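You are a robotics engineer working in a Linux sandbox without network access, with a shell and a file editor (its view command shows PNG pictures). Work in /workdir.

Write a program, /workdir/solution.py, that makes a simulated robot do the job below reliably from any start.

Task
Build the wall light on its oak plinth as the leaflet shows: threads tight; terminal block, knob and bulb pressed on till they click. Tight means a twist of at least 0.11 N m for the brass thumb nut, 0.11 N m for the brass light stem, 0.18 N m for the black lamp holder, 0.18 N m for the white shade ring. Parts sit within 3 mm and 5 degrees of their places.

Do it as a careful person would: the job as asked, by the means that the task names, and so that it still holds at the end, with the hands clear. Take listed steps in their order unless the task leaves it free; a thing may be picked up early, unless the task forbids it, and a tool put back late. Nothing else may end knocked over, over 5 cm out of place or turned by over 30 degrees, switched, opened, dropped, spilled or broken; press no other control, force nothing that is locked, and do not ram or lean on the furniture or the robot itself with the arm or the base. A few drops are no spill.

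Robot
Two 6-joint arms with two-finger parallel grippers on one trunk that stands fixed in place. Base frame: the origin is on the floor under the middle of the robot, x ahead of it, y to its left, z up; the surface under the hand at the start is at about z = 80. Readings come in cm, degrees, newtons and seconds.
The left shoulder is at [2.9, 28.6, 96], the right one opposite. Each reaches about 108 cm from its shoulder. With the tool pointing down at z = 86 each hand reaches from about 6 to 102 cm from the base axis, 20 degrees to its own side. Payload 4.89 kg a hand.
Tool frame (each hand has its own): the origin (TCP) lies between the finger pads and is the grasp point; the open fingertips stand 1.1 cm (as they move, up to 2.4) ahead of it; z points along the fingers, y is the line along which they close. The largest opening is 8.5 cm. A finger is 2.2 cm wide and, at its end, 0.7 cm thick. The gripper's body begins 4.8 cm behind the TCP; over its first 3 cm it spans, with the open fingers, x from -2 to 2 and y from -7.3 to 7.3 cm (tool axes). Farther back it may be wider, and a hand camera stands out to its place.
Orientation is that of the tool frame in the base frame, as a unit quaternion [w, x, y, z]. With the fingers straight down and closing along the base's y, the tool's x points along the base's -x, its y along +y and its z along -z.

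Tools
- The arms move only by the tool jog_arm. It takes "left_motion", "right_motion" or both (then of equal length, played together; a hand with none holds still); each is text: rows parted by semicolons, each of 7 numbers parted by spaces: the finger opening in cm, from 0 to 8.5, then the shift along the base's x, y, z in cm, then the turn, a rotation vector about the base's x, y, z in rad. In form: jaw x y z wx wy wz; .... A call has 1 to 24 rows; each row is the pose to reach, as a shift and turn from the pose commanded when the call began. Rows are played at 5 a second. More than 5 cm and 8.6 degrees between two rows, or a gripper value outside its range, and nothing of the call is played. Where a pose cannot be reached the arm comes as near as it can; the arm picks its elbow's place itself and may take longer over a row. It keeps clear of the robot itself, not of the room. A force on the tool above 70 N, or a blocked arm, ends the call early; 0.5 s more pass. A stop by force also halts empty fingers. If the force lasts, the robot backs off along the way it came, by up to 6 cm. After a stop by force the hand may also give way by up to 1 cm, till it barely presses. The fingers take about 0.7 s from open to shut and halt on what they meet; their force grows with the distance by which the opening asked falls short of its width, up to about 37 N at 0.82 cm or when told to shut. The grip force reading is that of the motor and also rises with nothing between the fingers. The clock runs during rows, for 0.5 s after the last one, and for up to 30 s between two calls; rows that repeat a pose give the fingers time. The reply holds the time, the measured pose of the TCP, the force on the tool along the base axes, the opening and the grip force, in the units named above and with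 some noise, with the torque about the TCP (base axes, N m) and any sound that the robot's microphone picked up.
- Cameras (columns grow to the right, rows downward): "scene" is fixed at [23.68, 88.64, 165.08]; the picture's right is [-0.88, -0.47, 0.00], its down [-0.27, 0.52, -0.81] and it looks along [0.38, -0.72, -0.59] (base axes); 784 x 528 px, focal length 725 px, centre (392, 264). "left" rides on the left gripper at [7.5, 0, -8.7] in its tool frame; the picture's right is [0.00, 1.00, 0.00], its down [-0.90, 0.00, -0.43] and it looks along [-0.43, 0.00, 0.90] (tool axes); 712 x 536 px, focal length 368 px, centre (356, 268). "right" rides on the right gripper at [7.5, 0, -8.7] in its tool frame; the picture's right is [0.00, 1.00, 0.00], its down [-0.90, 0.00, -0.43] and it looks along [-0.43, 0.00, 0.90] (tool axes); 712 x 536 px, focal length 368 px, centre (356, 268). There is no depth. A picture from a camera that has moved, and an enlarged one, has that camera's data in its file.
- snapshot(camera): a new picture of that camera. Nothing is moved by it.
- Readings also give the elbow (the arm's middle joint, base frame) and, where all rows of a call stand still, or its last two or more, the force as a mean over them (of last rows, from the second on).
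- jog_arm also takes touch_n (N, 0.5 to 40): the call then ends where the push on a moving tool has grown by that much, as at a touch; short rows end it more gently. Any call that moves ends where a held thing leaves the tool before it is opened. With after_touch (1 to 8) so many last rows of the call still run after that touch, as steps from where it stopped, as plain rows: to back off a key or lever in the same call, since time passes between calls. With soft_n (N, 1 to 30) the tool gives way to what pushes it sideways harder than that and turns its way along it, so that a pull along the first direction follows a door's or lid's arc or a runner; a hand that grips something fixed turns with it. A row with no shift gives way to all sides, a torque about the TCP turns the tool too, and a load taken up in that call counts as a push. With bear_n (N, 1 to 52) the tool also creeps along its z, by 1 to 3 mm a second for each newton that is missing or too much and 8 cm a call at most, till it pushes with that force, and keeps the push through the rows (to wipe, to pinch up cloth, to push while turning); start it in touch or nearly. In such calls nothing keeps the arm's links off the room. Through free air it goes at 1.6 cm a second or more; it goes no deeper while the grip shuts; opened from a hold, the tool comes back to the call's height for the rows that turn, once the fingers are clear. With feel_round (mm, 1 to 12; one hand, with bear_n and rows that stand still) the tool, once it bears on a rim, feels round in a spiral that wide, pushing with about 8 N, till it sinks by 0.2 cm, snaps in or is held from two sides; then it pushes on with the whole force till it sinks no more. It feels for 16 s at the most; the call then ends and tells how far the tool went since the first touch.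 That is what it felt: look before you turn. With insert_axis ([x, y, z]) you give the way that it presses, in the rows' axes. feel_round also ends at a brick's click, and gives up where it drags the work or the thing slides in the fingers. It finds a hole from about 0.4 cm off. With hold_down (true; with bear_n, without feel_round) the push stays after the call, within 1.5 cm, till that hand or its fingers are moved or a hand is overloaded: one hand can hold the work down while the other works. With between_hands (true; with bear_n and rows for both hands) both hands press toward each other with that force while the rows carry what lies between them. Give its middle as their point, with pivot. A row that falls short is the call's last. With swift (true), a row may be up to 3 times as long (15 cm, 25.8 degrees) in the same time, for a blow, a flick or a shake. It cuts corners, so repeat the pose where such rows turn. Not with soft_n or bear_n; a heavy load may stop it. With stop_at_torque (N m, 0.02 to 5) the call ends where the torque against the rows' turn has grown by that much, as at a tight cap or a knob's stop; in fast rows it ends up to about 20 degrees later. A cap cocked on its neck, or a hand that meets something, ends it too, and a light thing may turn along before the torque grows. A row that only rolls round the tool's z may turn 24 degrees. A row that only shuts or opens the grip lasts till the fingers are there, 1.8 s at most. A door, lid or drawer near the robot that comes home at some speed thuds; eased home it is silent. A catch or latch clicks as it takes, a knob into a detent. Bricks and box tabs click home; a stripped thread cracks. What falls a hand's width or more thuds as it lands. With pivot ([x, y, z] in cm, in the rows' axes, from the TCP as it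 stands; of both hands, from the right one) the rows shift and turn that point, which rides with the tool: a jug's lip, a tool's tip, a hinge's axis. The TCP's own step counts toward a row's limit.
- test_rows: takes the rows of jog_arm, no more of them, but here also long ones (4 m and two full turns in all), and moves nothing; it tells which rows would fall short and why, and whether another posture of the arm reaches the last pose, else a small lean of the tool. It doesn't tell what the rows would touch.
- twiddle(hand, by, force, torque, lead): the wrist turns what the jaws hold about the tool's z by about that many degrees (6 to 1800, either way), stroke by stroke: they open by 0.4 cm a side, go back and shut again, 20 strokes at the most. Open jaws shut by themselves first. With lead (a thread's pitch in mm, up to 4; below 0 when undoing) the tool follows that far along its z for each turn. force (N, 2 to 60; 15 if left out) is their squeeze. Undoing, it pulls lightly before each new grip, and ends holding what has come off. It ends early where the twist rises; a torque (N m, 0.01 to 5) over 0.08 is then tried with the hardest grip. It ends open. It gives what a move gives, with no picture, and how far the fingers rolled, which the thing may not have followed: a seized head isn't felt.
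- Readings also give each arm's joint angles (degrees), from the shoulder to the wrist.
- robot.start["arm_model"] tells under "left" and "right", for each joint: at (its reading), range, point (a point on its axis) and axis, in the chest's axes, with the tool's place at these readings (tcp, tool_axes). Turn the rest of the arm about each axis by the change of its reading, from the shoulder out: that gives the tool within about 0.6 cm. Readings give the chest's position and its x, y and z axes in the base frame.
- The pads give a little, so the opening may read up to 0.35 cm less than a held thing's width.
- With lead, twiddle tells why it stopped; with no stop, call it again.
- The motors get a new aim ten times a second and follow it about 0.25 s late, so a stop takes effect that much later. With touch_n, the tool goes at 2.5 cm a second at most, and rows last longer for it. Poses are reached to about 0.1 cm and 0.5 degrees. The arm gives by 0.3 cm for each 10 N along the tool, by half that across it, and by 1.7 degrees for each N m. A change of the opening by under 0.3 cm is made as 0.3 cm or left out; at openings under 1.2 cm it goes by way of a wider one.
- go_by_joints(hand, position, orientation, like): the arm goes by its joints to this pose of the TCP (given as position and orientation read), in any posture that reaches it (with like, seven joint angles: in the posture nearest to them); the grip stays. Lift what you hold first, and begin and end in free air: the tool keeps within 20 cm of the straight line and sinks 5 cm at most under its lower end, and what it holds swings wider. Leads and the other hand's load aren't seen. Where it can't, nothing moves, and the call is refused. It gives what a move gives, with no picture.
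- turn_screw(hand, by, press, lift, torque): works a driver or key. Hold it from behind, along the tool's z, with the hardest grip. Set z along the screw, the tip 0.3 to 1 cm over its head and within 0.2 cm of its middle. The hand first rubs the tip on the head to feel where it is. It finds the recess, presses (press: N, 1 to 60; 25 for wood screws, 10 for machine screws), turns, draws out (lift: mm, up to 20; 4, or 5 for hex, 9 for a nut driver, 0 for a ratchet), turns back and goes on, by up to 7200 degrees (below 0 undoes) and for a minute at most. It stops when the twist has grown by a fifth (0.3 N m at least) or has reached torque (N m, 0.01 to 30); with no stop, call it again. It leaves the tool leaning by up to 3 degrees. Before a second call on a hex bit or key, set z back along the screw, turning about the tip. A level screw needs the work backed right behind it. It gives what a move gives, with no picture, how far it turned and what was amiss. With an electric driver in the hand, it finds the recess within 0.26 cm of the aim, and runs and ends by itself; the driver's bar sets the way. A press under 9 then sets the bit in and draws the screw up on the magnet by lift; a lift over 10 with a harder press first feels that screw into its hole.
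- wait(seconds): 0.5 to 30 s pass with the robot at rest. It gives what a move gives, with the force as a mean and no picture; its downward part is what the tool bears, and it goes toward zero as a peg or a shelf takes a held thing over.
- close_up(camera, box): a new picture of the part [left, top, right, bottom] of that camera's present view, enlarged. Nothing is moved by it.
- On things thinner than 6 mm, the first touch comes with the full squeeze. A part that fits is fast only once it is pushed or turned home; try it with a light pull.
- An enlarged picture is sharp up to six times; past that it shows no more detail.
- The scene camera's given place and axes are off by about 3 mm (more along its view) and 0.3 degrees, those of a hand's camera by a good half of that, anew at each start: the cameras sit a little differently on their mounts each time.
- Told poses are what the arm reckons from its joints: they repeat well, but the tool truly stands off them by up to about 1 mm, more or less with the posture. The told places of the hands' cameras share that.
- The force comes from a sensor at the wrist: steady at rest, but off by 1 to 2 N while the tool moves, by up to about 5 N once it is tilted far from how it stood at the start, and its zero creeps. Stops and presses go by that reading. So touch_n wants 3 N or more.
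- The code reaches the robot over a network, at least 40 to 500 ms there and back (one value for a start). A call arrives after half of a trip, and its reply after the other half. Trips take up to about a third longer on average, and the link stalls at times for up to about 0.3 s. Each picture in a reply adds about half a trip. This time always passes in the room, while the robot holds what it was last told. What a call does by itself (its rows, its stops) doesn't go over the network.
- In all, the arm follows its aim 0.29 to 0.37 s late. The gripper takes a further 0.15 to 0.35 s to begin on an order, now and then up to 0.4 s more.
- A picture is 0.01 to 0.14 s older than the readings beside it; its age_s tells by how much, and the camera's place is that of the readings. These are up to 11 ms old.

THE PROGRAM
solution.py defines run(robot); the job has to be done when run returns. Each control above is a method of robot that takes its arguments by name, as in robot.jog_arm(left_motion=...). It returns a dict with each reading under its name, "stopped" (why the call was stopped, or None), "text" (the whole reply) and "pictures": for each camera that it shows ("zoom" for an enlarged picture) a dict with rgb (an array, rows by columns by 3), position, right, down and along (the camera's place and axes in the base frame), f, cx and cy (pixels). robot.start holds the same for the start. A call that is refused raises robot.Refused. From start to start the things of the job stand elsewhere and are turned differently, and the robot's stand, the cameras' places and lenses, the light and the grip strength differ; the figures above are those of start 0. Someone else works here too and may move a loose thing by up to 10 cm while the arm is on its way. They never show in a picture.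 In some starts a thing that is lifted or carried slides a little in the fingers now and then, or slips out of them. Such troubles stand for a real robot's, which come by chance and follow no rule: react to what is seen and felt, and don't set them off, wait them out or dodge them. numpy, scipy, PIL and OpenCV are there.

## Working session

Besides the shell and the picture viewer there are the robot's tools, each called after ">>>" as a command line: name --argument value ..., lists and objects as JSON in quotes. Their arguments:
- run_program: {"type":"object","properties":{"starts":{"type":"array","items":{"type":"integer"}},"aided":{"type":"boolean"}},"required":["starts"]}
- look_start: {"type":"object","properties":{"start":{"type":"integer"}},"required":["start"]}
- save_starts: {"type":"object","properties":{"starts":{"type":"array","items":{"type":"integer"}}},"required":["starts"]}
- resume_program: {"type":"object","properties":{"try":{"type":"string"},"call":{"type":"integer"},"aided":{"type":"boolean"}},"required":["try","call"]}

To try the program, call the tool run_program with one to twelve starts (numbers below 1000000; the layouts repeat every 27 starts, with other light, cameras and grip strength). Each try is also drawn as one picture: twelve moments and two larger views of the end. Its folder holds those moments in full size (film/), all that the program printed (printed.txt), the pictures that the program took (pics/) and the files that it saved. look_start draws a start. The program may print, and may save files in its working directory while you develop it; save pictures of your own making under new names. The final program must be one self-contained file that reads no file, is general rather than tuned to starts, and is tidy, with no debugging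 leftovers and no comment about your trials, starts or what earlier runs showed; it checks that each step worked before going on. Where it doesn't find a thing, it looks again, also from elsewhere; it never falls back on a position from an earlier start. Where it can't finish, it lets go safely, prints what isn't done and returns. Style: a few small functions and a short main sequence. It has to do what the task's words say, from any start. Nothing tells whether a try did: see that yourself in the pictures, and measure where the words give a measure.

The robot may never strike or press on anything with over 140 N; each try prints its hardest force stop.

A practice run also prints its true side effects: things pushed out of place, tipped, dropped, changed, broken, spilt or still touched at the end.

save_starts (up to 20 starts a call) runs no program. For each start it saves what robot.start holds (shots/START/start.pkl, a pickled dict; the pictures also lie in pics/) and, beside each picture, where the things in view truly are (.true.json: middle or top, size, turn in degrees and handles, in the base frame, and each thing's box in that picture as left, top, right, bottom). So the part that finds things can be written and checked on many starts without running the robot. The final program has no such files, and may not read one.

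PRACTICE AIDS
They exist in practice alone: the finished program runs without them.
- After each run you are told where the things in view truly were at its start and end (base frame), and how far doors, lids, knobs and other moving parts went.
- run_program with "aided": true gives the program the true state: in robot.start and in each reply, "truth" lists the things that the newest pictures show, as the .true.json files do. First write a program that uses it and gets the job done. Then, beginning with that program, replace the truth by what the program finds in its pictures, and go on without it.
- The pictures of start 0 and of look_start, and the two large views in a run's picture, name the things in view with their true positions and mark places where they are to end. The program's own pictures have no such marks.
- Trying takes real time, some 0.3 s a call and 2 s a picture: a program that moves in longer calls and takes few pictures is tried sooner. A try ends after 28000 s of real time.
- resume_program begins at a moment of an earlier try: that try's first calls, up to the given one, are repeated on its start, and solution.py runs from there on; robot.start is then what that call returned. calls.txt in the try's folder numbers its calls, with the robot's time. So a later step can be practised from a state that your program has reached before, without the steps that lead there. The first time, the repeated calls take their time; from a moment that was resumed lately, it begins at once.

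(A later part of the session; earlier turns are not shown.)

```bash
cd /workdir; python3 dev/lg.py 021 | sed -E 's/(TEST#[0-9]+ )+/TEST.. /g' | cut -c1-250
```

```text
244 (layout 1) 
   block #2 t0: id0.60 L0 a0.66[-0.02,-0.02,0.03] h0.21[-0.01,0.02] PT0.09 v0.69/0.1 
   rose #80 t119: id0.54 L0 a0.73[-0.04,0.03,-0.02] h-0.02[-0.04,-0.07] v0.51/-0.01 
   nut1 #103 t155: id0.84 L0 a0.49[0.05,0.01,-0.04] h0.47[0.07,-0.06] TT0.09 v0.83/-0. 
   nut2 #176 t296: id0.81 L0 a0.51[0.1,-0.1,0.01] h0.43[0.05,0.04] TT0.06 v0.81/0.02 
   knob #249 t442: id0.70 R0 a0.77[-0.05,0.14,0.,] h0.04[0.01,-0.01] PT-0.05 v0.76/-0.05 
   stem #275 t482: id0.67 L80* id0.59 L0 a0.62[0.09,-0.16,-0.05] h0.39[0.02,0.,] TT0.10 v0.64/0.09 
   cup #345 t621: id0.75 L0 a0.56[-0.05,0.03,0.02] h-0.04[-0.03,0.01] v0.74/-0.01 
   holder #368 t656: id0.69 R0 a0.54[-0.03,-0.1,0.03] h0.37[-0.01,-0.07] TT0.12 v0.71/-0.05 
   shade #423 t760: id0.80 R0 a0.60[0.04,-0.05,-0.04] h-0.36[-0.03,-0.13] v0.64/-0.02 
   ring #449 t802: id0.62 R0 a0.68[-0.,0.07,-0.01] h0.66[-0.02,0.05] TT0.23 v0.64/0.03 
   bulb #502 t904: id0.93 R0 a0.63[-0.04,-0.02,-0.02] h0.11[-0.02,0.02] PT-0.01 v0.90/-0.01 
   end #529 t950 r1899
245 (layout 2) 
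   block #2 t0: id0.68 L0 a0.65[0.05,-0.09,0.02] h0.19[-0.,,-0.05] PT0.08 v0.66/0.12 
   rose #80 t130: id0.58 L0 a0.73[0.06,-0.01,-0.02] h-0.02[-0.,,-0.07] v0.52/0. 
   nut1 #103 t168: id0.80 L0 a0.45[0.05,-0.02,-0.02] h0.46[0.02,0.01] TF0.08 TT0.04 v0.84/0. 
   nut2 #212 t377: id0.79 L-20* id0.81 L0 a0.52[0.14,-0.13,-0.03] h0.42[0.12,0.24] TT0.08 v0.80/0.03 
   knob #308 t570: id0.63 R0 a0.75[0.01,0.13,0.02] h0.07[0.03,0.02] PT-0.10 v0.74/-0.03 
   stem #334 t614: id0.69 L-90* id0.63 L80* id0.59 L0 a0.55[0.19,-0.07,-0.02] h0.48[0.01,0.08] TT0.11 v0.68/0.11 
   cup #422 t792: id0.73 L0 a0.54[-0.02,0.03,0.06] h-0.04[-0.04,0.06] v0.68/-0.04 
   holder #445 t826: id0.62 L0 a0.55[0.01,-0.01,0.07] h0.35[0.02,0.01] TT0.11 v0.67/-0.02 
   shade #496 t932: id0.76 R0 a0.53[-0.07,0.02,-0.03] h-0.25[-0.02,-0.14] v0.57/-0.01 
   ring #523 t977: id0.58 R0* id0.58 L0 a0.63[0.04,0.,-0.06] h0.64[-0.02,0.02] TT0.21 v0.55/0.07 
   bulb #595 t1124: id0.68 R-10 a0.61[0.,0.06,-0.05] h0.03[0.04,-0.03] PT-0.10 v0.76/0.04 
   end #623 t1177 r2477
247 (layout 4) 
   block #2 t0: id0.59 L0 a0.66[-0.05,0.06,-0.,] h0.25[0.,,-0.02] PT0.13 v0.68/0.1 
   rose #80 t107: id0.58 L0* id0.54 R0 [#111 left the tool left the tool] #111 pick it slipped out of the fingers! id0.55 R0 a0.72[0.03,-0.08,-0.07] h-0.05[-0.01,0.01] v0.53/-0.07 
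   nut1 #146 t202: id0.81 L0 a0.55[-0.07,0.03,0.01] h0.48[-0.01,-0.04] TT0.02 v0.88/-0.04 
   nut2 #220 t341: id0.85 R0 a0.46[0.06,-0.17,-0.04] h0.42[0.09,-0.01] TT0.11 v0.81/-0.05 
   knob #289 t476: id0.65 R0 a0.76[-0.01,0.07,-0.03] h0.01[-0.02,-0.02] PT-0.13 v0.73/-0.1 
   stem #314 t512: id0.64 R80* id0.61 R0 a0.54[0.09,-0.16,-0.07] h0.35[0.07,0.03] TT0.13 v0.68/0.04 
   cup #388 t644: id0.76 R0 a0.57[-0.02,0.02,0.05] h-0.07[0.02,0.04] v0.73/-0.07 
   holder #412 t680: id0.66 R0 a0.53[0.04,-0.05,0.08] h0.33[0.06,0.,] TT0.15 v0.69/-0.11 
   shade #470 t780: id0.74 R0 a0.58[-0.03,0.04,-0.06] h0.08[-0.01,-0.11] v0.60/-0.05 
   ring #496 t815: id0.69 R0 a0.60[-0.,0.04,-0.06] h0.60[0.04,0.05] TF0.21 TT0.23 v0.63/-0.03 
   bulb #556 t918: id0.81 R0 a0.57[0.02,0.01,-0.07] h0.09[0.03,0.04] PT-0.08 v0.89/-0.05 
   end #583 t961 r2160
248 (layout 5) 
   block #2 t0: id0.64 L0 a0.53[0.03,0.,-0.01] h0.20[-0.02,0.02] PT0.08 v0.65/0.04 
   rose #80 t110: id0.50 L0 a0.68[0.03,-0.03,0.01] h-0.09[-0.03,-0.01] v0.52/-0.1 
   nut1 #103 t144: id0.80 L0 #115 pick the fingers did not find it! id0.83 L0 a0.55[0.,-0.04,-0.04] h0.34[0.01,0.,] TF0.07 TT0.03 v0.77/-0.06 
   nut2 #217 t340: id0.81 L0 a0.46[0.15,-0.12,-0.06] h0.40[0.1,0.08] TT0.13 v0.77/-0.03 
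   knob #285 t472: id0.63 L0 a0.72[0.01,0.13,-0.03] h-0.02[-0.04,0.01] PT-0.21 v0.71/-0.12 
   stem #309 t505: id0.60 L80* id0.55 L0 a0.51[0.04,-0.2,-0.09] h0.37[0.02,0.06] TT0.10 v0.60/0.03 
   cup #378 t634: id0.72 L0 a0.56[-0.01,-0.01,0.08] h-0.10[-0.01,-0.01] v0.73/-0.08 
   holder #401 t668: id0.60 L0 a0.49[-0.02,0.03,-0.04] h0.30[0.,,-0.03] TT0.10 v0.62/-0.13 
   shade #452 t766: id0.68 R0 a0.53[0.02,-0.06,-0.08] h0.20[0.01,-0.1,] v0.54/-0.04 
   ring #478 t804: id0.63 R20* id0.52 L0 a0.62[0.,0.05,-0.09] h0.61[0.02,0.02] TT0.24 v0.49/0.04 
   bulb #545 t923: id0.63 R-10 TEST.. a0.53[0.02,-0.04,-0.09] h0.03[-0.02,-0.,] PT-0.08 v0.74/0.03 
   end #574 t970 r2169
250 (layout 7) 
   block #2 t0: id0.64 R0 a0.64[0.01,0.04,0.04] h0.23[-0.06,-0.05] PT0.11 v0.66/0.17 
   rose #78 t101: id0.60 L0 a0.68[0.,-0.14,-0.05] h-0.02[0.04,0.05] v0.58/-0.03 
   nut1 #103 t140: id0.83 L0 a0.51[-0.02,0.02,0.04] h0.49[0.06,0.02] TT0.02 v0.83/-0.02 
   nut2 #191 t303: id0.81 L0 a0.53[0.02,-0.1,0.,] h0.48[0.11,0.1,] TT0.06 v0.83/0.01 
   knob #262 t438: id0.67 R0 a0.74[0.01,0.13,0.,] h0.11[0.01,0.03] PT-0.12 v0.74/-0.01 
   stem #288 t475: id0.62 L80* id0.61 L0 a0.58[0.07,-0.16,-0.01] h0.43[0.,-0.] TT0.14 v0.66/0.15 
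   cup #364 t606: id0.76 L0 a0.59[-0.06,0.01,0.08] h0.01[-0.03,-0.01] v0.72/0.01 
   holder #387 t636: id0.61 R0 a0.54[0.08,0.02,0.,] h0.41[0.03,0.01] TT0.10 v0.70/-0.01 
   shade #440 t733: id0.76 R0 a0.58[0.03,-0.01,0.01] h-0.12[0.,,0.03] v0.63/0.03 
   ring #464 t766: id0.61 R0 a0.62[0.,0.02,-0.01] h0.69[0.02,-0.02] TT0.17 v0.60/0.07 
   bulb #513 t854: id0.82 R0 a0.54[-0.01,-0.02,0.02] h0.17[-0.01,-0.01] PT0.03 v0.90/0.04 
   end #541 t898 r2054
253 (layout 10) 
   block #2 t0: id0.61 L0 a0.65[0.05,-0.,-0.06] h0.21[-0.03,0.15] PT0.07 v0.68/0.05 
   rose #81 t141: id0.60 L0 a0.71[-0.11,-0.04,-0.06] h-0.08[-0.01,-0.02] v0.59/-0.04 
   nut1 #104 t181: id0.75 L0 #117 aim_at_place the arm was stopped on its way! id0.82 L0 a0.51[0.05,0.03,-0.1,] h0.42[-0.02,0.02] TT0.04 v0.84/-0.06 
   nut2 #200 t372: id0.81 L0 a0.52[0.1,-0.03,-0.08] h0.49[0.03,0.08] TT0.04 v0.84/-0.03 
   knob #276 t535: id0.61 R0 a0.73[0.01,0.01,0.04] h0.10[-0.02,0.,] PT-0.04 v0.69/-0.02 
   stem #303 t582: id0.70 L80* id0.60 L0 a0.57[0.05,-0.05,-0.08] h0.37[0.,,0.04] TT0.06 v0.66/0.03 
   cup #373 t731: id0.80 L0 a0.61[-0.01,0.03,0.08] h-0.07[0.03,-0.07] v0.75/-0.12 
   holder #396 t770: id0.62 L0 a0.64[-0.02,-0.03,0.07] h0.32[-0.,,-0.03] TT0.17 v0.68/-0.13 
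   shade #448 t876: id0.68 R0 a0.45[0.06,-0.07,-0.03] h-0.21[-0.04,-0.03] v0.49/-0.12 
   ring #474 t920: id0.58 L0 a0.65[-0.04,0.07,-0.07] h0.59[-0.05,-0.01] TT0.26 v0.53/-0.04 
   bulb #524 t1026: id0.75 R-10 a0.49[0.02,-0.09,-0.03] h0.10[-0.01,-0.03] PT0.01 v0.74/0.1 
   end #553 t1084 r2234
254 (layout 11) 
   block #2 t0: id0.59 L0 a0.69[-0.14,0.,0.04] h0.28[-0.02,0.07] PT0.11 v0.69/0.13 
   rose #81 t120: id0.55 L0 a0.74[-0.11,-0.01,0.03] h0.01[-0.12,-0.08] v0.54/0.02 
   nut1 #104 t154: id0.82 L0 a0.50[0.05,-0.03,0.03] h0.50[0.05,-0.04] TT0.10 v0.82/0.03 
   nut2 #175 t288: id0.82 L0 [#188 left the tool left the tool] #188 aim_at_place it slipped out of the fingers! id0.80 L0 a0.56[0.13,0.,0.03] h0.50[0.03,0.01] TT0.06 v0.82/0.04 
   knob #267 t449: id0.69 L0 a0.78[-0.1,0.18,0.02] h0.23[0.06,-0.01] PT-0.05 v0.77/-0.02 
   stem #291 t482: id0.66 L62* id0.61 L0 a0.56[0.05,-0.15,0.01] h0.49[-0.02,0.04] TT0.11 v0.68/0.13 
   cup #360 t606: id0.76 L0 a0.57[-0.03,0.04,0.11] h0.01[0.01,-0.01] v0.75/0.02 
   holder #383 t638: id0.66 L0 a0.53[0.06,0.02,0.,] h0.39[-0.06,-0.01] TT0.14 v0.68/-0.03 
   shade #440 t740: id0.64 R0 a0.44[-0.04,-0.05,-0.14] h-0.32[0.04,-0.02] v0.56/-0.12 
   ring #465 t779: id0.58 L0 a0.62[0.01,0.02,0.01] h0.68[0.01,-0.02] TT0.22 v0.56/0.08 
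   bulb #515 t873: id0.68 R-25 a0.49[-0.,0.04,-0.14] h-0.08[0.,,-0.05] PT-0.22 v0.67/-0.08 
   end #543 t920 r1983
255 (layout 12) 
   block #2 t0: id0.57 L70* id0.57 L0 a0.70[0.01,0.14,0.09] h0.32[-0.11,0.11] PT0.18 v0.72/0.28 
   rose #99 t184: id0.62 L0* id0.58 R0 a0.56[-0.16,-0.12,0.05] h0.00[-0.03,-0.01] v0.57/0.03 
   nut1 #142 t266: id0.84 L0 a0.54[0.07,0.04,0.1,] h0.57[0.,,-0.04] TF0.05 TT0.04 v0.77/0.12 
   nut2 #260 t505: id0.80 R0 a0.49[-0.02,-0.27,0.05] h0.46[0.05,-0.08] TT0.12 v0.83/0.04 
   knob #347 t699: id0.69 R0 a0.77[-0.07,0.17,0.05] h0.05[0.04,-0.02] PT-0.16 v0.75/-0.02 
   stem #371 t743: id0.69 R80* id0.60 R0 a0.58[0.11,-0.16,0.,] h0.46[0.01,0.,] TT0.14 v0.69/0.12 
   cup #449 t915: id0.75 R0 a0.52[-0.04,-0.04,0.05] h0.00[0.05,-0.01] v0.73/0.02 
   holder #472 t957: id0.66 R0 a0.51[0.03,-0.,0.01] h0.41[0.06,0.,] TT0.10 v0.71/-0.03 
   shade #530 t1079: id0.76 R0 a0.57[-0.01,-0.,0.,] h-0.10[0.03,-0.04] v0.61/0.02 
   ring #553 t1120: id0.62 R0 a0.58[0.02,0.18,0.02] h0.67[-0.06,-0.02] TT0.26 v0.59/0.03 
   bulb #608 t1239: id0.70 R-25 a0.64[0.03,-0.03,-0.02] h0.09[0.01,0.,] PT-0.04 v0.56/-0.01 
   end #635 t1294 r2725
```

```bash
cd /workdir; python3 dev/lg.py 021 253 104 135 | cut -c1-300; python3 dev/lg.py 021 248 103 135 | cut -c1-300; python3 dev/lg.py 021 255 54 170 | cut -c1-220 | grep -E "^  #|> " | head -150
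```

```text
#104 t181 r291 fit 14 verify rose score 0.59 len 82.5 p[80.97  2.52 83.06] tilt 0.3 dir -173 yaw 90.4 moved [ 0.05  0.02 -0.04] 0.7 deg
#104 t181 r291 > complete nut1
#104 t181 r291 > examine left nut1
  #106 t187 l n19 [8.50 5.29 29.24 -7.38 0.38 0.15 -1.82]  -> p[86.22, 31.84, 84.38] tilt20.2 j6 -118 gap8.52 g0 F[1.7, -1.6, -0.1] M[0.26, 0.23, 0.11]  
  #109 t190 l n4 [8.50 4.68 -2.70 0.00 0.00 0.00 0.00]  -> p[90.89, 29.11, 84.41] tilt20.2 j6 -117 gap8.52 g0 F[0.5, -2.2, -0.4] M[0.32, 0.03, 0.07]  
#110 t190 r304 identify 15 nut score 0.75 len 21.7 p[90.31 33.77 80.  ] tilt 0.3 dir 61 yaw 0.0 mid [90.31 33.78 80.85]
#110 t190 r304 fit 16 settle nut score 0.75 len 21.7 p[90.31 33.78 80.  ] tilt 0.0 dir 0 yaw 0.0 moved [ 0.  0. -0.] 0.0 deg
#110 t190 r304 seen p[90.31 33.78 80.  ] tilt 0.0 dir 0 yaw 0.0
#110 t190 r304 > pick nut1
#110 t190 r304 > best_grasp nut1
#110 t190 r304 grasp left incline 0 width 1.6 shallow False open 3.2 direct True
  #112 t194 l n6 [3.20 -0.57 4.61 1.23 -0.32 0.13 0.26]  -> p[90.3, 33.73, 85.67] tilt0.3 j6 -108 gap3.20 g0 F[-0.4, -0.8, -0.3] M[0.12, -0.07, 0.06]  
  #113 t197 l n7 [3.20 0.00 0.00 -2.60 0.00 0.00 0.00] {touch_n: 6} -> p[90.27, 33.7, 83.04] tilt0.3 j6 -108 gap3.20 g0 F[0.7, -0.6, -0.4] M[0.11, 0.1, 0.04]  
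  #114 t198 l n1 [0.00 0.00 0.00 0.00 0.00 0.00 0.00]  -> p[90.27, 33.7, 83.04] tilt0.3 j6 -108 gap1.51 g31 F[0.4, -1.0, -0.2] M[0.14, 0.06, 0.04]  
  #115 t200 l n5 [0.00 0.00 0.00 3.60 0.00 0.00 0.00]  -> p[90.3, 33.66, 86.5] tilt0.1 j6 -108 gap1.51 g32 F[0.6, -0.8, -2.4] M[-0.1, 0.14, 0.0]  
#115 t200 r319 > aim_at_place left
  #117 t204 l n10 [0.00 -15.96 -28.94 7.61 -0.00 -0.00 -0.26] {touch_n: 5} -> p[90.0, 33.11, 86.65] tilt0.1 j6 -109 gap1.51 g31 F[-1.8, -2.3, -2.5] M[0.13, -0.15, 0.08] stopped in row 1 (left hand): the force on the tool changed by as much as was asked; the co
#117 t204 r329 ! aim_at_place the arm was stopped on its way
#117 t204 r329 > free_hands
#117 t204 r329 > set_down left
  #119 t208 l n13 [0.00 -32.08 -19.86 -1.64 0.00 -0.00 -0.34]  -> p[57.93, 13.32, 85.05] tilt0.1 j6 -109 gap1.51 g32 F[0.1, 0.2, 0.1] M[-0.03, 0.0, 0.05]  
#120 t208 r342 fit 17 check_hold nut score 0.80 len 8.1 p[57.96 13.36 81.93] tilt 0.3 dir 48 yaw -19.8 moved [ 0.03  0.03 -0.11] 0.3 deg
#120 t208 r342 fit 18 check_hold nut score 0.81 len 8.1 p[57.96 13.35 81.91] tilt 0.3 dir 51 yaw -19.8 moved [ 0.04  0.03 -0.13] 0.3 deg
  #121 t211 l n5 [0.00 -0.04 -0.05 -1.09 0.01 -0.00 -0.00] {touch_n: 4} -> p[57.92, 13.32, 84.02] tilt0.6 j6 -109 gap1.51 g32 F[0.4, -0.6, -0.5] M[0.08, 0.06, 0.06]  
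  #122 t214 l n12 [0.00 -0.04 -0.12 -1.70 -0.01 0.00 -0.00] {touch_n: 3} -> p[57.89, 13.21, 83.07] tilt0.6 j6 -109 gap1.51 g32 F[0.1, -0.2, 0.3] M[0.01, -0.02, 0.05] stopped in row 9 (left hand): the force on the tool changed by as much as was asked; the comma
#122 t214 r351 > let_go left
  #123 t215 l n1 [2.60 0.00 0.00 0.00 0.00 0.00 0.00]  -> p[57.89, 13.21, 83.07] tilt0.6 j6 -109 gap2.57 g0 F[-0.1, -0.2, 0.1] M[0.05, -0.03, 0.05]  
  #124 t217 l n4 [2.60 -0.01 -0.03 2.49 0.00 0.00 0.00]  -> p[57.89, 13.21, 85.51] tilt0.6 j6 -109 gap2.57 g0 F[-0.3, -0.8, -0.2] M[0.12, -0.04, 0.02]  
#124 t217 r357 > find_again nut1
  #126 t222 l n18 [8.50 -5.35 -2.61 19.94 -0.01 -0.01 2.18]  -> p[52.56, 10.54, 105.51] tilt0.4 j6 20 gap8.52 g0 F[0.1, -0.4, -0.5] M[0.04, 0.03, -0.01]  
  #129 t224 l n4 [8.50 -0.03 5.43 -0.01 -0.01 0.00 0.01]  -> p[52.46, 16.04, 105.46] tilt0.2 j6 15 gap8.52 g0 F[0.2, -0.3, -0.4] M[0.03, 0.01, 0.02]  
#130 t224 r369 > examine left nut1
  #132 t228 l n7 [8.50 7.59 -5.41 -20.17 0.00 0.00 -0.00]  -> p[60.07, 10.56, 85.28] tilt0.2 j6 18 gap8.52 g0 F[0.6, 0.1, 0.2] M[-0.03, 0.08, 0.06]  
  #135 t231 l n4 [8.50 0.00 5.40 0.00 0.00 0.00 0.00]  -> p[60.06, 15.99, 85.3] tilt0.2 j6 13 gap8.52 g0 F[-0.8, -0.8, 0.1] M[0.11, -0.11, 0.05]  
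#103 t144 r253 fit 14 verify rose score 0.52 len 81.8 p[81.02  7.5  83.  ] tilt 0.3 dir -179 yaw 90.3 moved [-0.02 -0.05 -0.1 ] 0.5 deg
#103 t144 r253 > complete nut1
#103 t144 r253 > examine left nut1
  #105 t148 l n10 [8.50 -5.54 19.16 -5.65 -0.00 0.00 0.53]  -> p[75.45, 26.74, 86.11] tilt0.2 j6 2 gap8.51 g0 F[0.0, -0.2, 0.1] M[0.04, 0.01, 0.03]  
  #108 t150 l n4 [8.50 0.00 5.40 0.00 0.00 0.00 0.00]  -> p[75.46, 32.09, 86.11] tilt0.2 j6 -3 gap8.51 g0 F[-0.3, -1.0, -0.5] M[0.13, -0.04, 0.03]  
#109 t150 r263 identify 15 nut score 0.80 len 22.5 p[73.19 29.42 80.84] tilt 0.3 dir 167 yaw 0.0 mid [73.18 29.42 81.69]
#109 t150 r263 fit 16 settle nut score 0.78 len 22.5 p[73.17 29.42 80.89] tilt 0.0 dir 0 yaw 0.0 moved [-0.02 -0.   -0.01] 0.0 deg
#109 t150 r263 seen p[73.17 29.42 80.89] tilt 0.0 dir 0 yaw 0.0
#109 t150 r263 > pick nut1
#109 t150 r263 > best_grasp nut1
#109 t150 r264 grasp left incline 0 width 1.6 shallow False open 3.2 direct True
  #111 t154 l n3 [3.20 -2.29 -2.66 0.44 0.00 0.00 0.00]  -> p[73.17, 29.46, 86.54] tilt0.2 j6 -0 gap3.18 g0 F[0.3, -0.3, -0.4] M[0.04, 0.06, 0.02]  
  #112 t156 l n7 [3.20 0.00 0.00 -2.60 0.00 0.00 0.00] {touch_n: 6} -> p[73.2, 29.46, 83.95] tilt0.2 j6 -0 gap3.18 g0 F[0.0, -0.5, 0.1] M[0.06, -0.01, 0.04]  
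  #113 t157 l n1 [0.00 0.00 0.00 0.00 0.00 0.00 0.00]  -> p[73.2, 29.46, 83.95] tilt0.2 j6 -0 gap0.00 g24 F[0.1, -0.5, 0.3] M[0.05, 0.01, 0.03]  
  #114 t159 l n1 [3.20 0.00 0.00 0.00 0.00 0.00 0.00]  -> p[73.2, 29.46, 83.95] tilt0.2 j6 -0 gap3.18 g0 F[0.0, -0.3, 0.1] M[0.04, -0.01, 0.04]  
  #115 t160 l n4 [3.20 0.00 0.00 2.60 0.00 0.00 0.00]  -> p[73.22, 29.46, 86.58] tilt0.2 j6 -0 gap3.18 g0 F[-0.1, -0.6, -1.0] M[0.07, -0.01, 0.01]  
#115 t160 r277 ! pick the fingers did not find it
#115 t160 r277 > free_hands
#115 t160 r277 > find_again nut1
  #117 t165 l n14 [8.50 2.65 -5.44 18.92 -0.00 0.00 1.57]  -> p[75.82, 23.99, 105.41] tilt0.3 j6 94 gap8.47 g0 F[0.1, -0.4, -0.7] M[0.05, 0.03, 0.0]  
  #120 t167 l n4 [8.50 -5.35 0.03 0.09 -0.00 0.00 0.00]  -> p[70.47, 24.04, 105.56] tilt0.1 j6 94 gap8.47 g0 F[0.7, -0.9, 0.0] M[0.13, 0.1, 0.04]  
#121 t167 r289 > examine left nut1
  #123 t170 l n7 [8.50 2.93 2.69 -19.48 0.00 0.00 0.52]  -> p[73.42, 26.75, 86.06] tilt0.1 j6 122 gap8.47 g0 F[0.2, -0.8, -0.1] M[0.12, 0.03, 0.03]  
  #126 t172 l n4 [8.50 -4.68 -2.70 0.00 0.00 0.00 0.00]  -> p[68.71, 23.99, 86.13] tilt0.1 j6 124 gap8.47 g0 F[0.6, -0.2, -0.6] M[0.04, 0.08, 0.02]  
#127 t172 r297 identify 17 nut score 0.83 len 22.8 p[72.03 23.5  80.8 ] tilt 0.0 dir 111 yaw 0.0 mid [72.03 23.5  81.65]
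#127 t172 r297 fit 18 settle nut score 0.82 len 22.8 p[72.05 23.47 80.88] tilt 0.0 dir 0 yaw 0.0 moved [ 0.02 -0.03 -0.02] 0.0 deg
#127 t172 r297 seen p[72.05 23.47 80.88] tilt 0.0 dir 0 yaw 0.0
#127 t172 r297 > pick nut1
#127 t172 r297 > best_grasp nut1
#127 t172 r298 grasp left incline 0 width 1.6 shallow False open 3.2 direct True
  #129 t176 l n3 [3.20 3.34 -0.52 0.36 0.00 0.00 -0.01]  -> p[72.04, 23.47, 86.43] tilt0.2 j6 124 gap3.26 g0 F[-0.6, -0.7, -0.4] M[0.09, -0.07, 0.01]  
  #130 t178 l n7 [3.20 0.00 0.00 -2.60 0.00 0.00 0.00] {touch_n: 6} -> p[72.03, 23.5, 83.81] tilt0.1 j6 124 gap3.18 g0 F[0.4, -0.5, -0.2] M[0.06, 0.07, 0.01]  
  #131 t180 l n1 [0.00 0.00 0.00 0.00 0.00 0.00 0.00]  -> p[72.03, 23.5, 83.8] tilt0.1 j6 124 gap1.55 g30 F[0.2, -0.4, -0.1] M[0.05, 0.03, 0.02]  
  #132 t182 l n5 [0.00 0.00 0.00 3.60 0.00 0.00 0.00]  -> p[72.04, 23.5, 87.39] tilt0.2 j6 124 gap1.55 g30 F[0.3, -0.3, -1.5] M[0.03, 0.04, 0.0]  
#132 t182 r309 > aim_at_place left
  #134 t185 l n5 [0.00 7.86 -8.01 6.72 0.00 -0.00 -0.26]  -> p[79.9, 15.5, 94.2] tilt0.2 j6 115 gap1.55 g30 F[0.1, -0.3, -0.7] M[0.03, 0.03, 0.01]  
#54 t72 r85 > note_scene
#54 t72 r124 > examine left block
  #56 t97 r n20 [8.50 -39.54 -3.70 -2.95 -0.53 -0.19 2.39]  -> p[38.02, -50.03, 113.98] tilt0.1 j6 -38 gap8.53 g0 F[0.1, 0.5, 0.1] M[-0.07, 0.0, 0.0]  
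  #58 t102 l n16 [8.50 27.38 -44.47 -27.73 0.00 0.00 -0.52]  -> p[65.36, 5.47, 86.22] tilt0.3 j6 -10 gap8.53 g0 F[-1.0, -0.5, 0.4] M[0.06, -0.15, -0.01]  
  #61 t105 l n4 [8.50 2.70 4.68 0.00 0.00 0.00 0.00]  -> p[68.06, 10.18, 86.25] tilt0.3 j6 -14 gap8.53 g0 F[-0.1, -0.1, 0.3] M[0.02, -0.04, 0.0]  
#62 t105 r156 > pick block
#62 t105 r156 > best_grasp block
  #64 t110 l n6 [4.60 -4.95 -1.15 -0.71 -0.10 -0.32 0.43]  -> p[63.07, 9.05, 85.6] tilt18.7 j6 14 gap4.65 g0 F[0.0, 0.3, 1.3] M[-0.04, 0.07, -0.01]  
  #65 t113 l n7 [4.60 0.89 -0.07 -2.62 0.00 0.00 0.00] {touch_n: 6} -> p[64.03, 9.01, 82.92] tilt18.7 j6 14 gap4.65 g0 F[-0.8, -0.2, 1.8] M[0.02, -0.02, 0.01]  
  #66 t115 l n1 [0.00 0.00 0.00 0.00 0.00 0.00 0.00]  -> p[64.03, 9.0, 82.93] tilt18.7 j6 14 gap3.00 g30 F[-0.9, -0.2, 1.6] M[0.01, -0.03, 0.01]  
  #67 t117 l n5 [0.00 -0.89 0.07 3.62 0.00 0.00 0.00]  -> p[63.13, 9.03, 86.53] tilt18.7 j6 14 gap3.00 g30 F[-0.7, 0.1, 0.8] M[-0.03, -0.05, -0.01]  
#67 t117 r169 > set_down left
  #69 t122 l n14 [0.00 -3.48 0.09 -2.74 -0.34 1.53 0.49]  -> p[59.63, 9.1, 83.81] tilt70.0 j6 14 gap3.00 g30 F[-2.7, 2.1, -1.5] M[-0.18, 0.01, 0.51]  
  #71 t124 l n5 [0.00 0.12 0.05 -1.18 -0.01 0.03 0.00] {touch_n: 4} -> p[59.64, 9.07, 83.23] tilt70.8 j6 14 gap3.00 g30 F[-12.1, 0.8, 7.7] M[0.09, -0.64, 0.73] stopped in row 4 (left hand): the force on the tool changed 
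  #72 t126 l n15 [0.00 0.14 0.12 -2.19 -0.01 0.01 0.00] {touch_n: 3} -> p[59.67, 9.09, 83.26] tilt70.7 j6 14 gap3.00 g30 F[-3.1, 2.1, -1.1] M[-0.19, -0.03, 0.54] stopped in row 1 (left hand): the force on the tool change
#72 t126 r185 > let_go left
  #73 t128 l n1 [4.00 0.00 0.00 0.00 0.00 0.00 0.00]  -> p[59.67, 9.1, 83.23] tilt70.6 j6 14 gap4.00 g0 F[-3.4, 2.2, -1.1] M[-0.18, -0.05, 0.56]  
  #74 t130 l n4 [4.00 2.17 1.24 0.88 0.00 0.00 0.00]  -> p[61.86, 10.35, 84.07] tilt70.6 j6 13 gap4.00 g0 F[-3.3, 2.4, -1.7] M[-0.22, 0.01, 0.59]  
#74 t130 r194 > examine left block
  #76 t135 l n12 [8.50 -2.01 -4.90 3.37 0.32 -1.20 -0.45] {touch_n: 5} -> p[59.89, 5.45, 87.47] tilt0.2 j6 22 gap8.53 g0 F[-0.8, -0.6, 0.9] M[0.09, -0.11, 0.0]  
  #79 t138 l n4 [8.50 0.00 5.40 0.00 0.00 0.00 0.00]  -> p[59.91, 10.9, 87.45] tilt0.2 j6 18 gap8.53 g0 F[-1.3, -0.4, 0.4] M[0.06, -0.21, 0.0]  
#80 t138 r209 > pick block
#80 t138 r209 > best_grasp block
  #82 t143 l n10 [3.40 -1.84 -2.77 -2.06 -0.00 -0.00 -1.05]  -> p[58.0, 8.06, 85.4] tilt0.0 j6 -40 gap3.35 g0 F[-0.6, 0.3, 0.0] M[-0.03, -0.09, 0.0]  
  #83 t146 l n6 [3.40 0.07 0.07 -2.39 0.00 0.00 -0.00] {touch_n: 6} -> p[58.12, 8.17, 83.04] tilt0.0 j6 -40 gap3.35 g0 F[0.0, -0.3, 0.9] M[0.05, -0.02, 0.0]  
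  #84 t147 l n1 [0.00 0.00 0.00 0.00 0.00 0.00 0.00]  -> p[58.12, 8.17, 83.04] tilt0.0 j6 -40 gap1.80 g30 F[0.0, -0.4, 0.8] M[0.06, -0.01, 0.01]  
  #85 t149 l n5 [0.00 0.00 0.00 3.38 0.00 0.00 0.00]  -> p[58.06, 8.17, 86.44] tilt0.0 j6 -40 gap1.80 g30 F[-1.0, -0.4, -0.4] M[0.05, -0.15, -0.01]  
#85 t149 r220 > aim_at_place left
  #87 t154 l n9 [0.00 22.99 -20.18 6.49 -0.05 -0.13 -0.52]  -> p[81.08, -12.02, 92.89] tilt8.1 j6 -63 gap1.80 g30 F[-0.9, -0.5, 0.6] M[0.04, -0.11, 0.01]  
  #90 t158 l n4 [0.00 0.00 4.50 -2.00 0.08 0.11 0.00]  -> p[81.07, -7.53, 90.89] tilt0.1 j6 -65 gap1.80 g29 F[-0.4, -0.5, 0.1] M[0.07, -0.07, 0.01]  
#91 t158 r237 > lower left
  #92 t160 l n3 [0.00 0.01 0.14 -0.08 -0.00 -0.00 -0.00]  -> p[81.08, -7.42, 90.81] tilt0.1 j6 -65 gap1.80 g30 F[-0.9, -1.0, -0.1] M[0.14, -0.15, 0.02]  
  #93 t164 l n14 [0.00 0.00 0.00 -4.83 0.00 0.00 0.00] {touch_n: 3} -> p[81.08, -7.35, 86.95] tilt0.1 j6 -65 gap1.80 g30 F[-0.3, -0.3, 1.4] M[0.03, -0.07, 0.01] stopped in row 12 (left hand): the force on the tool change
  #94 t166 l n5 [0.00 0.00 0.00 0.00 0.00 0.00 0.00] {bear_n: 4, } -> p[81.08, -7.35, 86.94] tilt0.1 j6 -65 gap1.80 g30 F[-0.4, -0.7, 3.2] M[0.11, -0.1, 0.02]  
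  #95 t178 l n5 [0.00 0.00 0.00 0.00 0.00 0.00 0.00] {bear_n: 8, , feel_round: 3} -> p[80.92, -7.49, 86.5] tilt1.1 j6 -65 gap1.80 g30 F[1.1, -1.1, 1.9] M[-0.03, -0.16, 0.0] stopped in row 5 (left hand): it sank and bears
#95 t178 r279 > press left
  #96 t180 l n5 [0.00 0.00 0.00 0.00 0.00 0.00 0.00] {bear_n: 20, } -> p[80.92, -7.48, 86.36] tilt1.4 j6 -65 gap1.80 g30 F[-1.1, -1.7, 19.3] M[0.07, -0.05, 0.02]  
#96 t180 r284 > let_go left
  #97 t182 l n1 [2.80 0.00 0.00 0.00 0.00 0.00 0.00]  -> p[80.93, -7.48, 86.36] tilt1.2 j6 -65 gap2.80 g0 F[-0.7, -0.4, 0.0] M[0.06, -0.1, 0.01]  
  #98 t184 l n4 [2.80 -0.06 0.02 2.46 0.00 0.00 0.00]  -> p[80.79, -7.42, 87.67] tilt1.2 j6 -65 gap2.80 g0 F[-0.2, 0.3, 0.2] M[-0.05, -0.03, -0.01]  
#98 t184 r291 > verify left block
#99 t184 r293 > complete rose
#99 t184 r293 > examine left rose
  #101 t190 l n13 [8.50 5.85 11.87 5.23 -0.00 0.02 1.05]  -> p[86.65, 4.47, 92.91] tilt0.3 j6 -14 gap8.53 g0 F[-0.4, 0.2, -0.2] M[-0.04, -0.08, 0.0]  
  #104 t193 l n4 [8.50 2.70 4.68 0.00 -0.01 -0.03 0.00]  -> p[89.35, 9.14, 92.92] tilt1.8 j6 -17 gap8.53 g0 F[-0.9, -0.4, 0.3] M[0.07, -0.14, 0.01]  
#105 t193 r307 > pick rose
#105 t193 r307 > best_grasp rose
  #107 t199 l n3 [4.00 -1.60 -2.13 -3.05 0.01 0.03 0.02]  -> p[87.77, 7.01, 89.9] tilt0.4 j6 -14 gap4.00 g0 F[-1.3, -1.1, 0.1] M[0.18, -0.18, -0.01]  
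  #108 t202 l n9 [4.00 0.00 0.00 -3.70 0.00 0.00 0.00] {touch_n: 6} -> p[87.76, 7.02, 86.18] tilt0.4 j6 -14 gap4.00 g0 F[-0.6, -0.2, 0.8] M[0.04, -0.11, 0.0]  
  #109 t203 l n1 [0.00 0.00 0.00 0.00 0.00 0.00 0.00]  -> p[87.76, 7.02, 86.19] tilt0.5 j6 -14 gap2.35 g30 F[-0.2, 0.1, 1.0] M[-0.04, -0.07, 0.01]  
  #110 t205 l n6 [0.00 -0.02 -0.02 4.66 0.01 -0.01 -0.00]  -> p[87.77, 7.01, 90.85] tilt0.3 j6 -14 gap2.35 g30 F[-0.4, -0.1, -1.9] M[0.02, -0.07, 0.0]  
#110 t205 r325 > set_down left
  #112 t210 l n11 [0.00 -29.66 -4.71 -3.65 0.00 0.00 -0.02]  -> p[58.1, 2.31, 87.14] tilt0.5 j6 -4 gap2.35 g30 F[-0.8, -0.2, -0.6] M[0.04, -0.13, 0.0]  
  #114 t213 l n5 [0.00 0.02 0.00 -1.23 -0.01 0.01 0.00] {touch_n: 4} -> p[58.11, 2.29, 85.96] tilt0.1 j6 -4 gap2.35 g30 F[-0.5, -0.8, -0.9] M[0.11, -0.08, 0.0]  
  #115 t215 l n11 [0.00 -0.01 0.01 -1.59 -0.00 0.01 0.00] {touch_n: 3} -> p[58.14, 2.3, 85.21] tilt0.5 j6 -5 gap2.35 g30 F[-0.6, -0.4, 0.2] M[0.12, -0.09, 0.0] stopped in row 8 (left hand): the force on the tool changed 
#115 t215 r345 > let_go left
  #116 t217 l n1 [3.40 0.00 0.00 0.00 0.00 0.00 0.00]  -> p[58.06, 2.25, 85.26] tilt0.5 j6 -5 gap3.40 g0 F[-0.6, 0.0, 0.5] M[0.02, -0.09, 0.01]  
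  #117 t219 l n5 [3.40 0.03 0.02 3.73 0.00 0.00 0.00]  -> p[58.12, 2.3, 88.99] tilt0.5 j6 -5 gap3.40 g0 F[-0.5, -0.6, 0.1] M[0.08, -0.09, -0.01]  
#117 t219 r350 > examine right rose
  #119 t224 l n15 [8.50 -20.09 47.73 25.01 0.01 -0.01 0.53]  -> p[38.02, 49.99, 113.95] tilt0.3 j6 -38 gap8.53 g0 F[-0.8, 0.1, 0.1] M[0.0, -0.12, 0.0]  
  #121 t229 r n16 [8.50 21.63 50.05 -21.92 0.00 0.00 0.52]  -> p[59.6, 0.09, 92.06] tilt0.2 j6 -3 gap8.53 g0 F[0.0, 0.2, -0.5] M[-0.04, -0.02, 0.01]  
  #124 t232 r n4 [8.50 -2.70 4.68 0.00 0.00 0.00 0.00]  -> p[56.9, 4.77, 92.06] tilt0.2 j6 2 gap8.53 g0 F[0.4, 0.0, 0.1] M[0.01, 0.04, 0.01]  
#125 t232 r370 > pick rose
#125 t232 r370 > best_grasp rose
  #127 t236 r n3 [4.00 1.06 -2.55 -3.19 0.00 0.00 0.00]  -> p[57.98, 2.24, 88.87] tilt0.2 j6 -1 gap4.00 g0 F[0.2, 0.5, 0.0] M[-0.07, 0.03, 0.0]  
  #128 t239 r n9 [4.00 0.00 0.00 -3.70 0.00 0.00 0.00] {touch_n: 6} -> p[58.0, 2.17, 85.22] tilt0.2 j6 -1 gap4.00 g0 F[0.6, 0.0, 0.2] M[0.0, 0.08, 0.02]  
  #129 t241 r n1 [0.00 0.00 0.00 0.00 0.00 0.00 0.00]  -> p[57.99, 2.17, 85.23] tilt0.2 j6 -1 gap2.35 g30 F[0.6, 0.6, 0.5] M[-0.06, 0.02, 0.04]  
  #130 t243 r n6 [0.00 0.00 0.00 4.70 0.00 0.00 0.00]  -> p[57.96, 2.14, 89.89] tilt0.2 j6 -1 gap2.35 g30 F[0.4, 0.3, -2.1] M[-0.04, 0.06, -0.01]  
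#130 t243 r383 > aim_at_place right
  #132 t248 r n14 [0.00 16.67 -18.48 5.19 0.00 0.00 -1.57]  -> p[74.7, -16.28, 95.08] tilt0.2 j6 70 gap2.35 g30 F[0.1, 0.5, -1.7] M[-0.07, 0.01, 0.0]  
  #135 t252 r n5 [0.00 6.42 8.89 -2.00 0.00 0.00 0.00]  -> p[81.09, -7.4, 93.08] tilt0.2 j6 76 gap2.35 g30 F[0.1, 0.4, -1.8] M[-0.06, -0.01, 0.0]  
#136 t252 r401 > lower right
  #137 t255 r n3 [0.00 -0.16 -0.13 0.01 -0.00 0.00 -0.00]  -> p[80.93, -7.57, 93.11] tilt0.2 j6 75 gap2.35 g30 F[0.3, 0.3, -2.1] M[-0.04, 0.03, 0.01]  
  #138 t259 r n17 [0.00 0.00 0.00 -5.08 0.00 0.00 0.00] {touch_n: 3} -> p[80.96, -7.57, 88.34] tilt0.2 j6 75 gap2.35 g30 F[-0.1, 0.5, -1.4] M[-0.09, -0.02, 0.01] stopped in row 17 (right hand): the force on the tool chan
  #139 t262 r n5 [0.00 0.00 0.00 0.00 0.00 0.00 0.00] {bear_n: 4, } -> p[80.92, -7.58, 88.31] tilt0.3 j6 75 gap2.35 g30 F[-0.3, 0.0, 3.3] M[-0.07, 0.1, 0.01]  
#139 t262 r417 > let_go right
  #140 t264 r n1 [3.40 0.00 0.00 0.00 0.00 0.00 0.00]  -> p[80.91, -7.58, 88.31] tilt0.3 j6 75 gap3.40 g0 F[0.4, 0.5, 0.4] M[-0.09, 0.04, 0.01]  
  #141 t266 r n5 [3.40 0.00 -0.01 3.69 0.00 0.00 0.00]  -> p[80.9, -7.59, 91.82] tilt0.3 j6 75 gap3.40 g0 F[0.2, 0.4, -0.1] M[-0.05, 0.02, 0.0]  
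#141 t266 r425 > verify right rose
#142 t266 r428 > complete nut1
#142 t266 r428 > examine left nut1
  #144 t272 r n17 [8.50 -42.90 -42.41 22.18 -0.00 -0.00 1.05]  -> p[38.01, -49.95, 114.03] tilt0.5 j6 -38 gap8.53 g0 F[0.8, 0.8, -0.3] M[-0.12, 0.11, -0.01]  
  #146 t278 l n18 [8.50 49.99 -36.11 -27.81 0.00 0.00 0.00]  -> p[87.94, 13.92, 86.16] tilt0.5 j6 10 gap8.53 g0 F[0.4, -0.4, 0.2] M[0.06, 0.04, 0.0]  
  #149 t281 l n4 [8.50 0.05 5.37 0.03 0.01 -0.01 -0.00]  -> p[88.04, 19.23, 86.17] tilt0.3 j6 7 gap8.53 g0 F[0.5, -0.2, 0.2] M[0.02, 0.06, 0.01]  
#150 t281 r451 > pick nut1
#150 t281 r451 > best_grasp nut1
  #152 t286 l n3 [3.20 -2.27 -2.60 0.35 0.00 0.00 0.00]  -> p[85.79, 16.65, 86.53] tilt0.2 j6 8 gap3.20 g0 F[0.3, -1.2, 0.2] M[0.16, 0.03, 0.0]  
  #153 t288 l n7 [3.20 0.00 0.00 -2.60 0.00 0.00 0.00] {touch_n: 6} -> p[85.82, 16.63, 83.96] tilt0.2 j6 8 gap3.20 g0 F[0.3, 0.1, 0.8] M[-0.02, 0.04, 0.0]  
  #154 t290 l n1 [0.00 0.00 0.00 0.00 0.00 0.00 0.00]  -> p[85.82, 16.63, 83.97] tilt0.2 j6 8 gap1.55 g30 F[0.0, 0.1, 1.1] M[-0.02, -0.01, 0.01]  
  #155 t292 l n5 [0.00 -0.10 0.06 3.58 -0.00 0.00 -0.00]  -> p[85.69, 16.73, 87.5] tilt0.2 j6 8 gap1.55 g30 F[-0.2, -0.1, 0.5] M[0.02, -0.04, 0.0]  
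#155 t292 r465 > aim_at_place left
  #157 t297 l n10 [0.00 -2.55 -24.51 6.57 -0.01 -0.11 -1.05]  -> p[83.13, -7.82, 94.05] tilt6.0 j6 -36 gap1.55 g30 F[0.2, -0.5, 0.7] M[0.07, 0.03, 0.02]  
  #160 t300 l n4 [0.00 -2.25 3.90 -2.00 0.06 0.09 -0.00]  -> p[80.84, -3.87, 92.09] tilt0.3 j6 -37 gap1.55 g30 F[-0.2, -0.4, 0.5] M[0.06, -0.04, -0.01]  
#161 t300 r485 > lower left
  #162 t303 l n3 [0.00 0.21 -0.10 -0.03 0.00 -0.00 -0.00]  -> p[81.09, -4.01, 92.03] tilt0.1 j6 -37 gap1.55 g30 F[-0.3, -0.3, 0.7] M[0.04, -0.04, 0.01]  
  #163 t306 l n12 [0.00 0.00 0.00 -3.40 0.00 0.00 0.00] {touch_n: 3} -> p[81.08, -3.99, 89.8] tilt0.4 j6 -37 gap1.55 g30 F[-0.2, -0.1, 0.6] M[0.02, 0.03, 0.0] stopped in row 9 (left hand): the force on the tool changed b
  #164 t308 l n5 [0.00 0.00 0.00 0.00 0.00 0.00 0.00] {bear_n: 4, } -> p[81.07, -3.97, 89.23] tilt0.4 j6 -37 gap1.55 g30 F[-0.7, -0.6, 4.6] M[0.12, -0.02, -0.02]  
  #165 t310 l n5 [0.00 0.00 0.00 0.00 0.00 0.00 0.00] {bear_n: 4, } -> p[81.07, -3.98, 89.23] tilt0.4 j6 -37 gap1.55 g30 F[-0.4, -0.9, 3.1] M[0.14, -0.1, -0.01]  
#165 t310 r502 > screw left
  #166 t312 l n8 [0.00 -0.14 0.08 -0.03 0.02 0.00 -2.14] {stop_at_torque: 0.0825} -> p[80.89, -3.88, 89.2] tilt0.7 j6 -160 gap1.55 g30 F[-0.5, -0.1, 3.2] M[0.03, -0.02, 0.02]  
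  #167 t314 l n1 [2.40 0.00 0.00 0.00 0.00 0.00 0.00]  -> p[80.89, -3.87, 89.11] tilt0.7 j6 -160 gap2.48 g0 F[0.1, -0.4, 1.2] M[0.07, 0.0, 0.0]  
  #168 t318 l n16 [2.40 0.02 0.07 0.00 -0.07 -0.01 5.59]  -> p[80.98, -3.81, 89.04] tilt0.6 j6 160 gap2.48 g0 F[-0.2, 0.6, 0.3] M[-0.08, -0.03, 0.0]  
  #169 t320 l n3 [2.40 0.02 -0.08 -0.25 -0.01 0.01 -0.01]  -> p[81.02, -3.89, 88.86] tilt0.4 j6 160 gap2.48 g0 F[-0.3, -0.2, 0.6] M[0.03, -0.06, 0.0]  
  #170 t322 l n1 [0.00 0.00 0.00 0.00 0.00 0.00 0.00]  -> p[81.03, -3.88, 88.87] tilt0.4 j6 160 gap1.55 g30 F[0.1, 0.2, 0.2] M[0.07, -0.08, 0.01]  
```

```bash
cd /workdir; head -c 1500 runs/021_start255/calls.txt; echo; sed -n '150,153p' runs/021_start255/calls.txt | cut -c1-600; ls runs/021_start255/film
```

```text
1 0.3 s close_up
2 1.1 s close_up
3 1.9 s test_rows
4 4.4 s jog_arm
5 4.9 s test_rows
6 7.8 s jog_arm
7 8.3 s snapshot
8 9.0 s test_rows
9 10.9 s jog_arm
10 11.4 s snapshot
11 12.1 s test_rows
12 17.4 s jog_arm
13 17.8 s snapshot
14 18.5 s test_rows
15 20.4 s jog_arm
16 20.8 s snapshot
17 21.6 s test_rows
18 24.4 s jog_arm
19 24.9 s snapshot
20 25.7 s test_rows
21 27.6 s jog_arm
22 28.0 s snapshot
23 28.8 s test_rows
24 31.8 s jog_arm
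25 32.3 s snapshot
26 33.0 s test_rows
27 34.9 s jog_arm
28 35.3 s snapshot
29 36.1 s test_rows
30 41.1 s jog_arm
31 41.7 s test_rows
32 44.9 s jog_arm
33 45.4 s snapshot
34 46.1 s test_rows
35 48.0 s jog_arm
36 48.5 s snapshot
37 49.3 s test_rows
38 54.5 s jog_arm
39 55.0 s snapshot
40 55.7 s test_rows
41 57.6 s jog_arm
42 58.1 s snapshot
43 58.9 s test_rows
44 61.5 s jog_arm
45 62.1 s snapshot
46 62.9 s test_rows
47 64.8 s jog_arm
48 65.2 s snapshot
49 66.0 s test_rows
50 68.7 s jog_arm
51 69.2 s snapshot
52 69.9 s test_rows
53 71.8 s jog_arm
54 72.2 s snapshot
55 91.8 s test_rows
56 96.9 s jog_arm
57 97.6 s test_rows
58 101.9 s jog_arm
59 102.4 s close_up
60 103.3 s test_rows
61 105.2 s jog_arm
62 105.7 s close_up
63 108.1 s test_rows
64 110.4 s jog_arm
65 112.8 s jog_arm
66 115.1 s jog_arm
67 117.1 s jog_arm
68 118.0 s test_rows
69 121.8 s jog_arm
70 122.3 s close_up
71 124.5 s jog_arm
72 125.5 s jog_arm
73 127.7 s jog_arm
74 129.5 s jog_arm
75 130.6 s test_rows
76 134.6 s jog_arm
77 135.0 s close_up
78 135.9 s test_rows
79 137.7 s jog_arm
8
150 281.3 s close_up
151 283.3 s test_rows
152 285.6 s jog_arm
153 288.0 s jog_arm
00_0s.png
01_48s.png
02_102s.png
03_146s.png
04_213s.png
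05_297s.png
06_463s.png
07_642s.png
08_836s.png
09_982s.png
10_1149s.png
11_1295s.png
```

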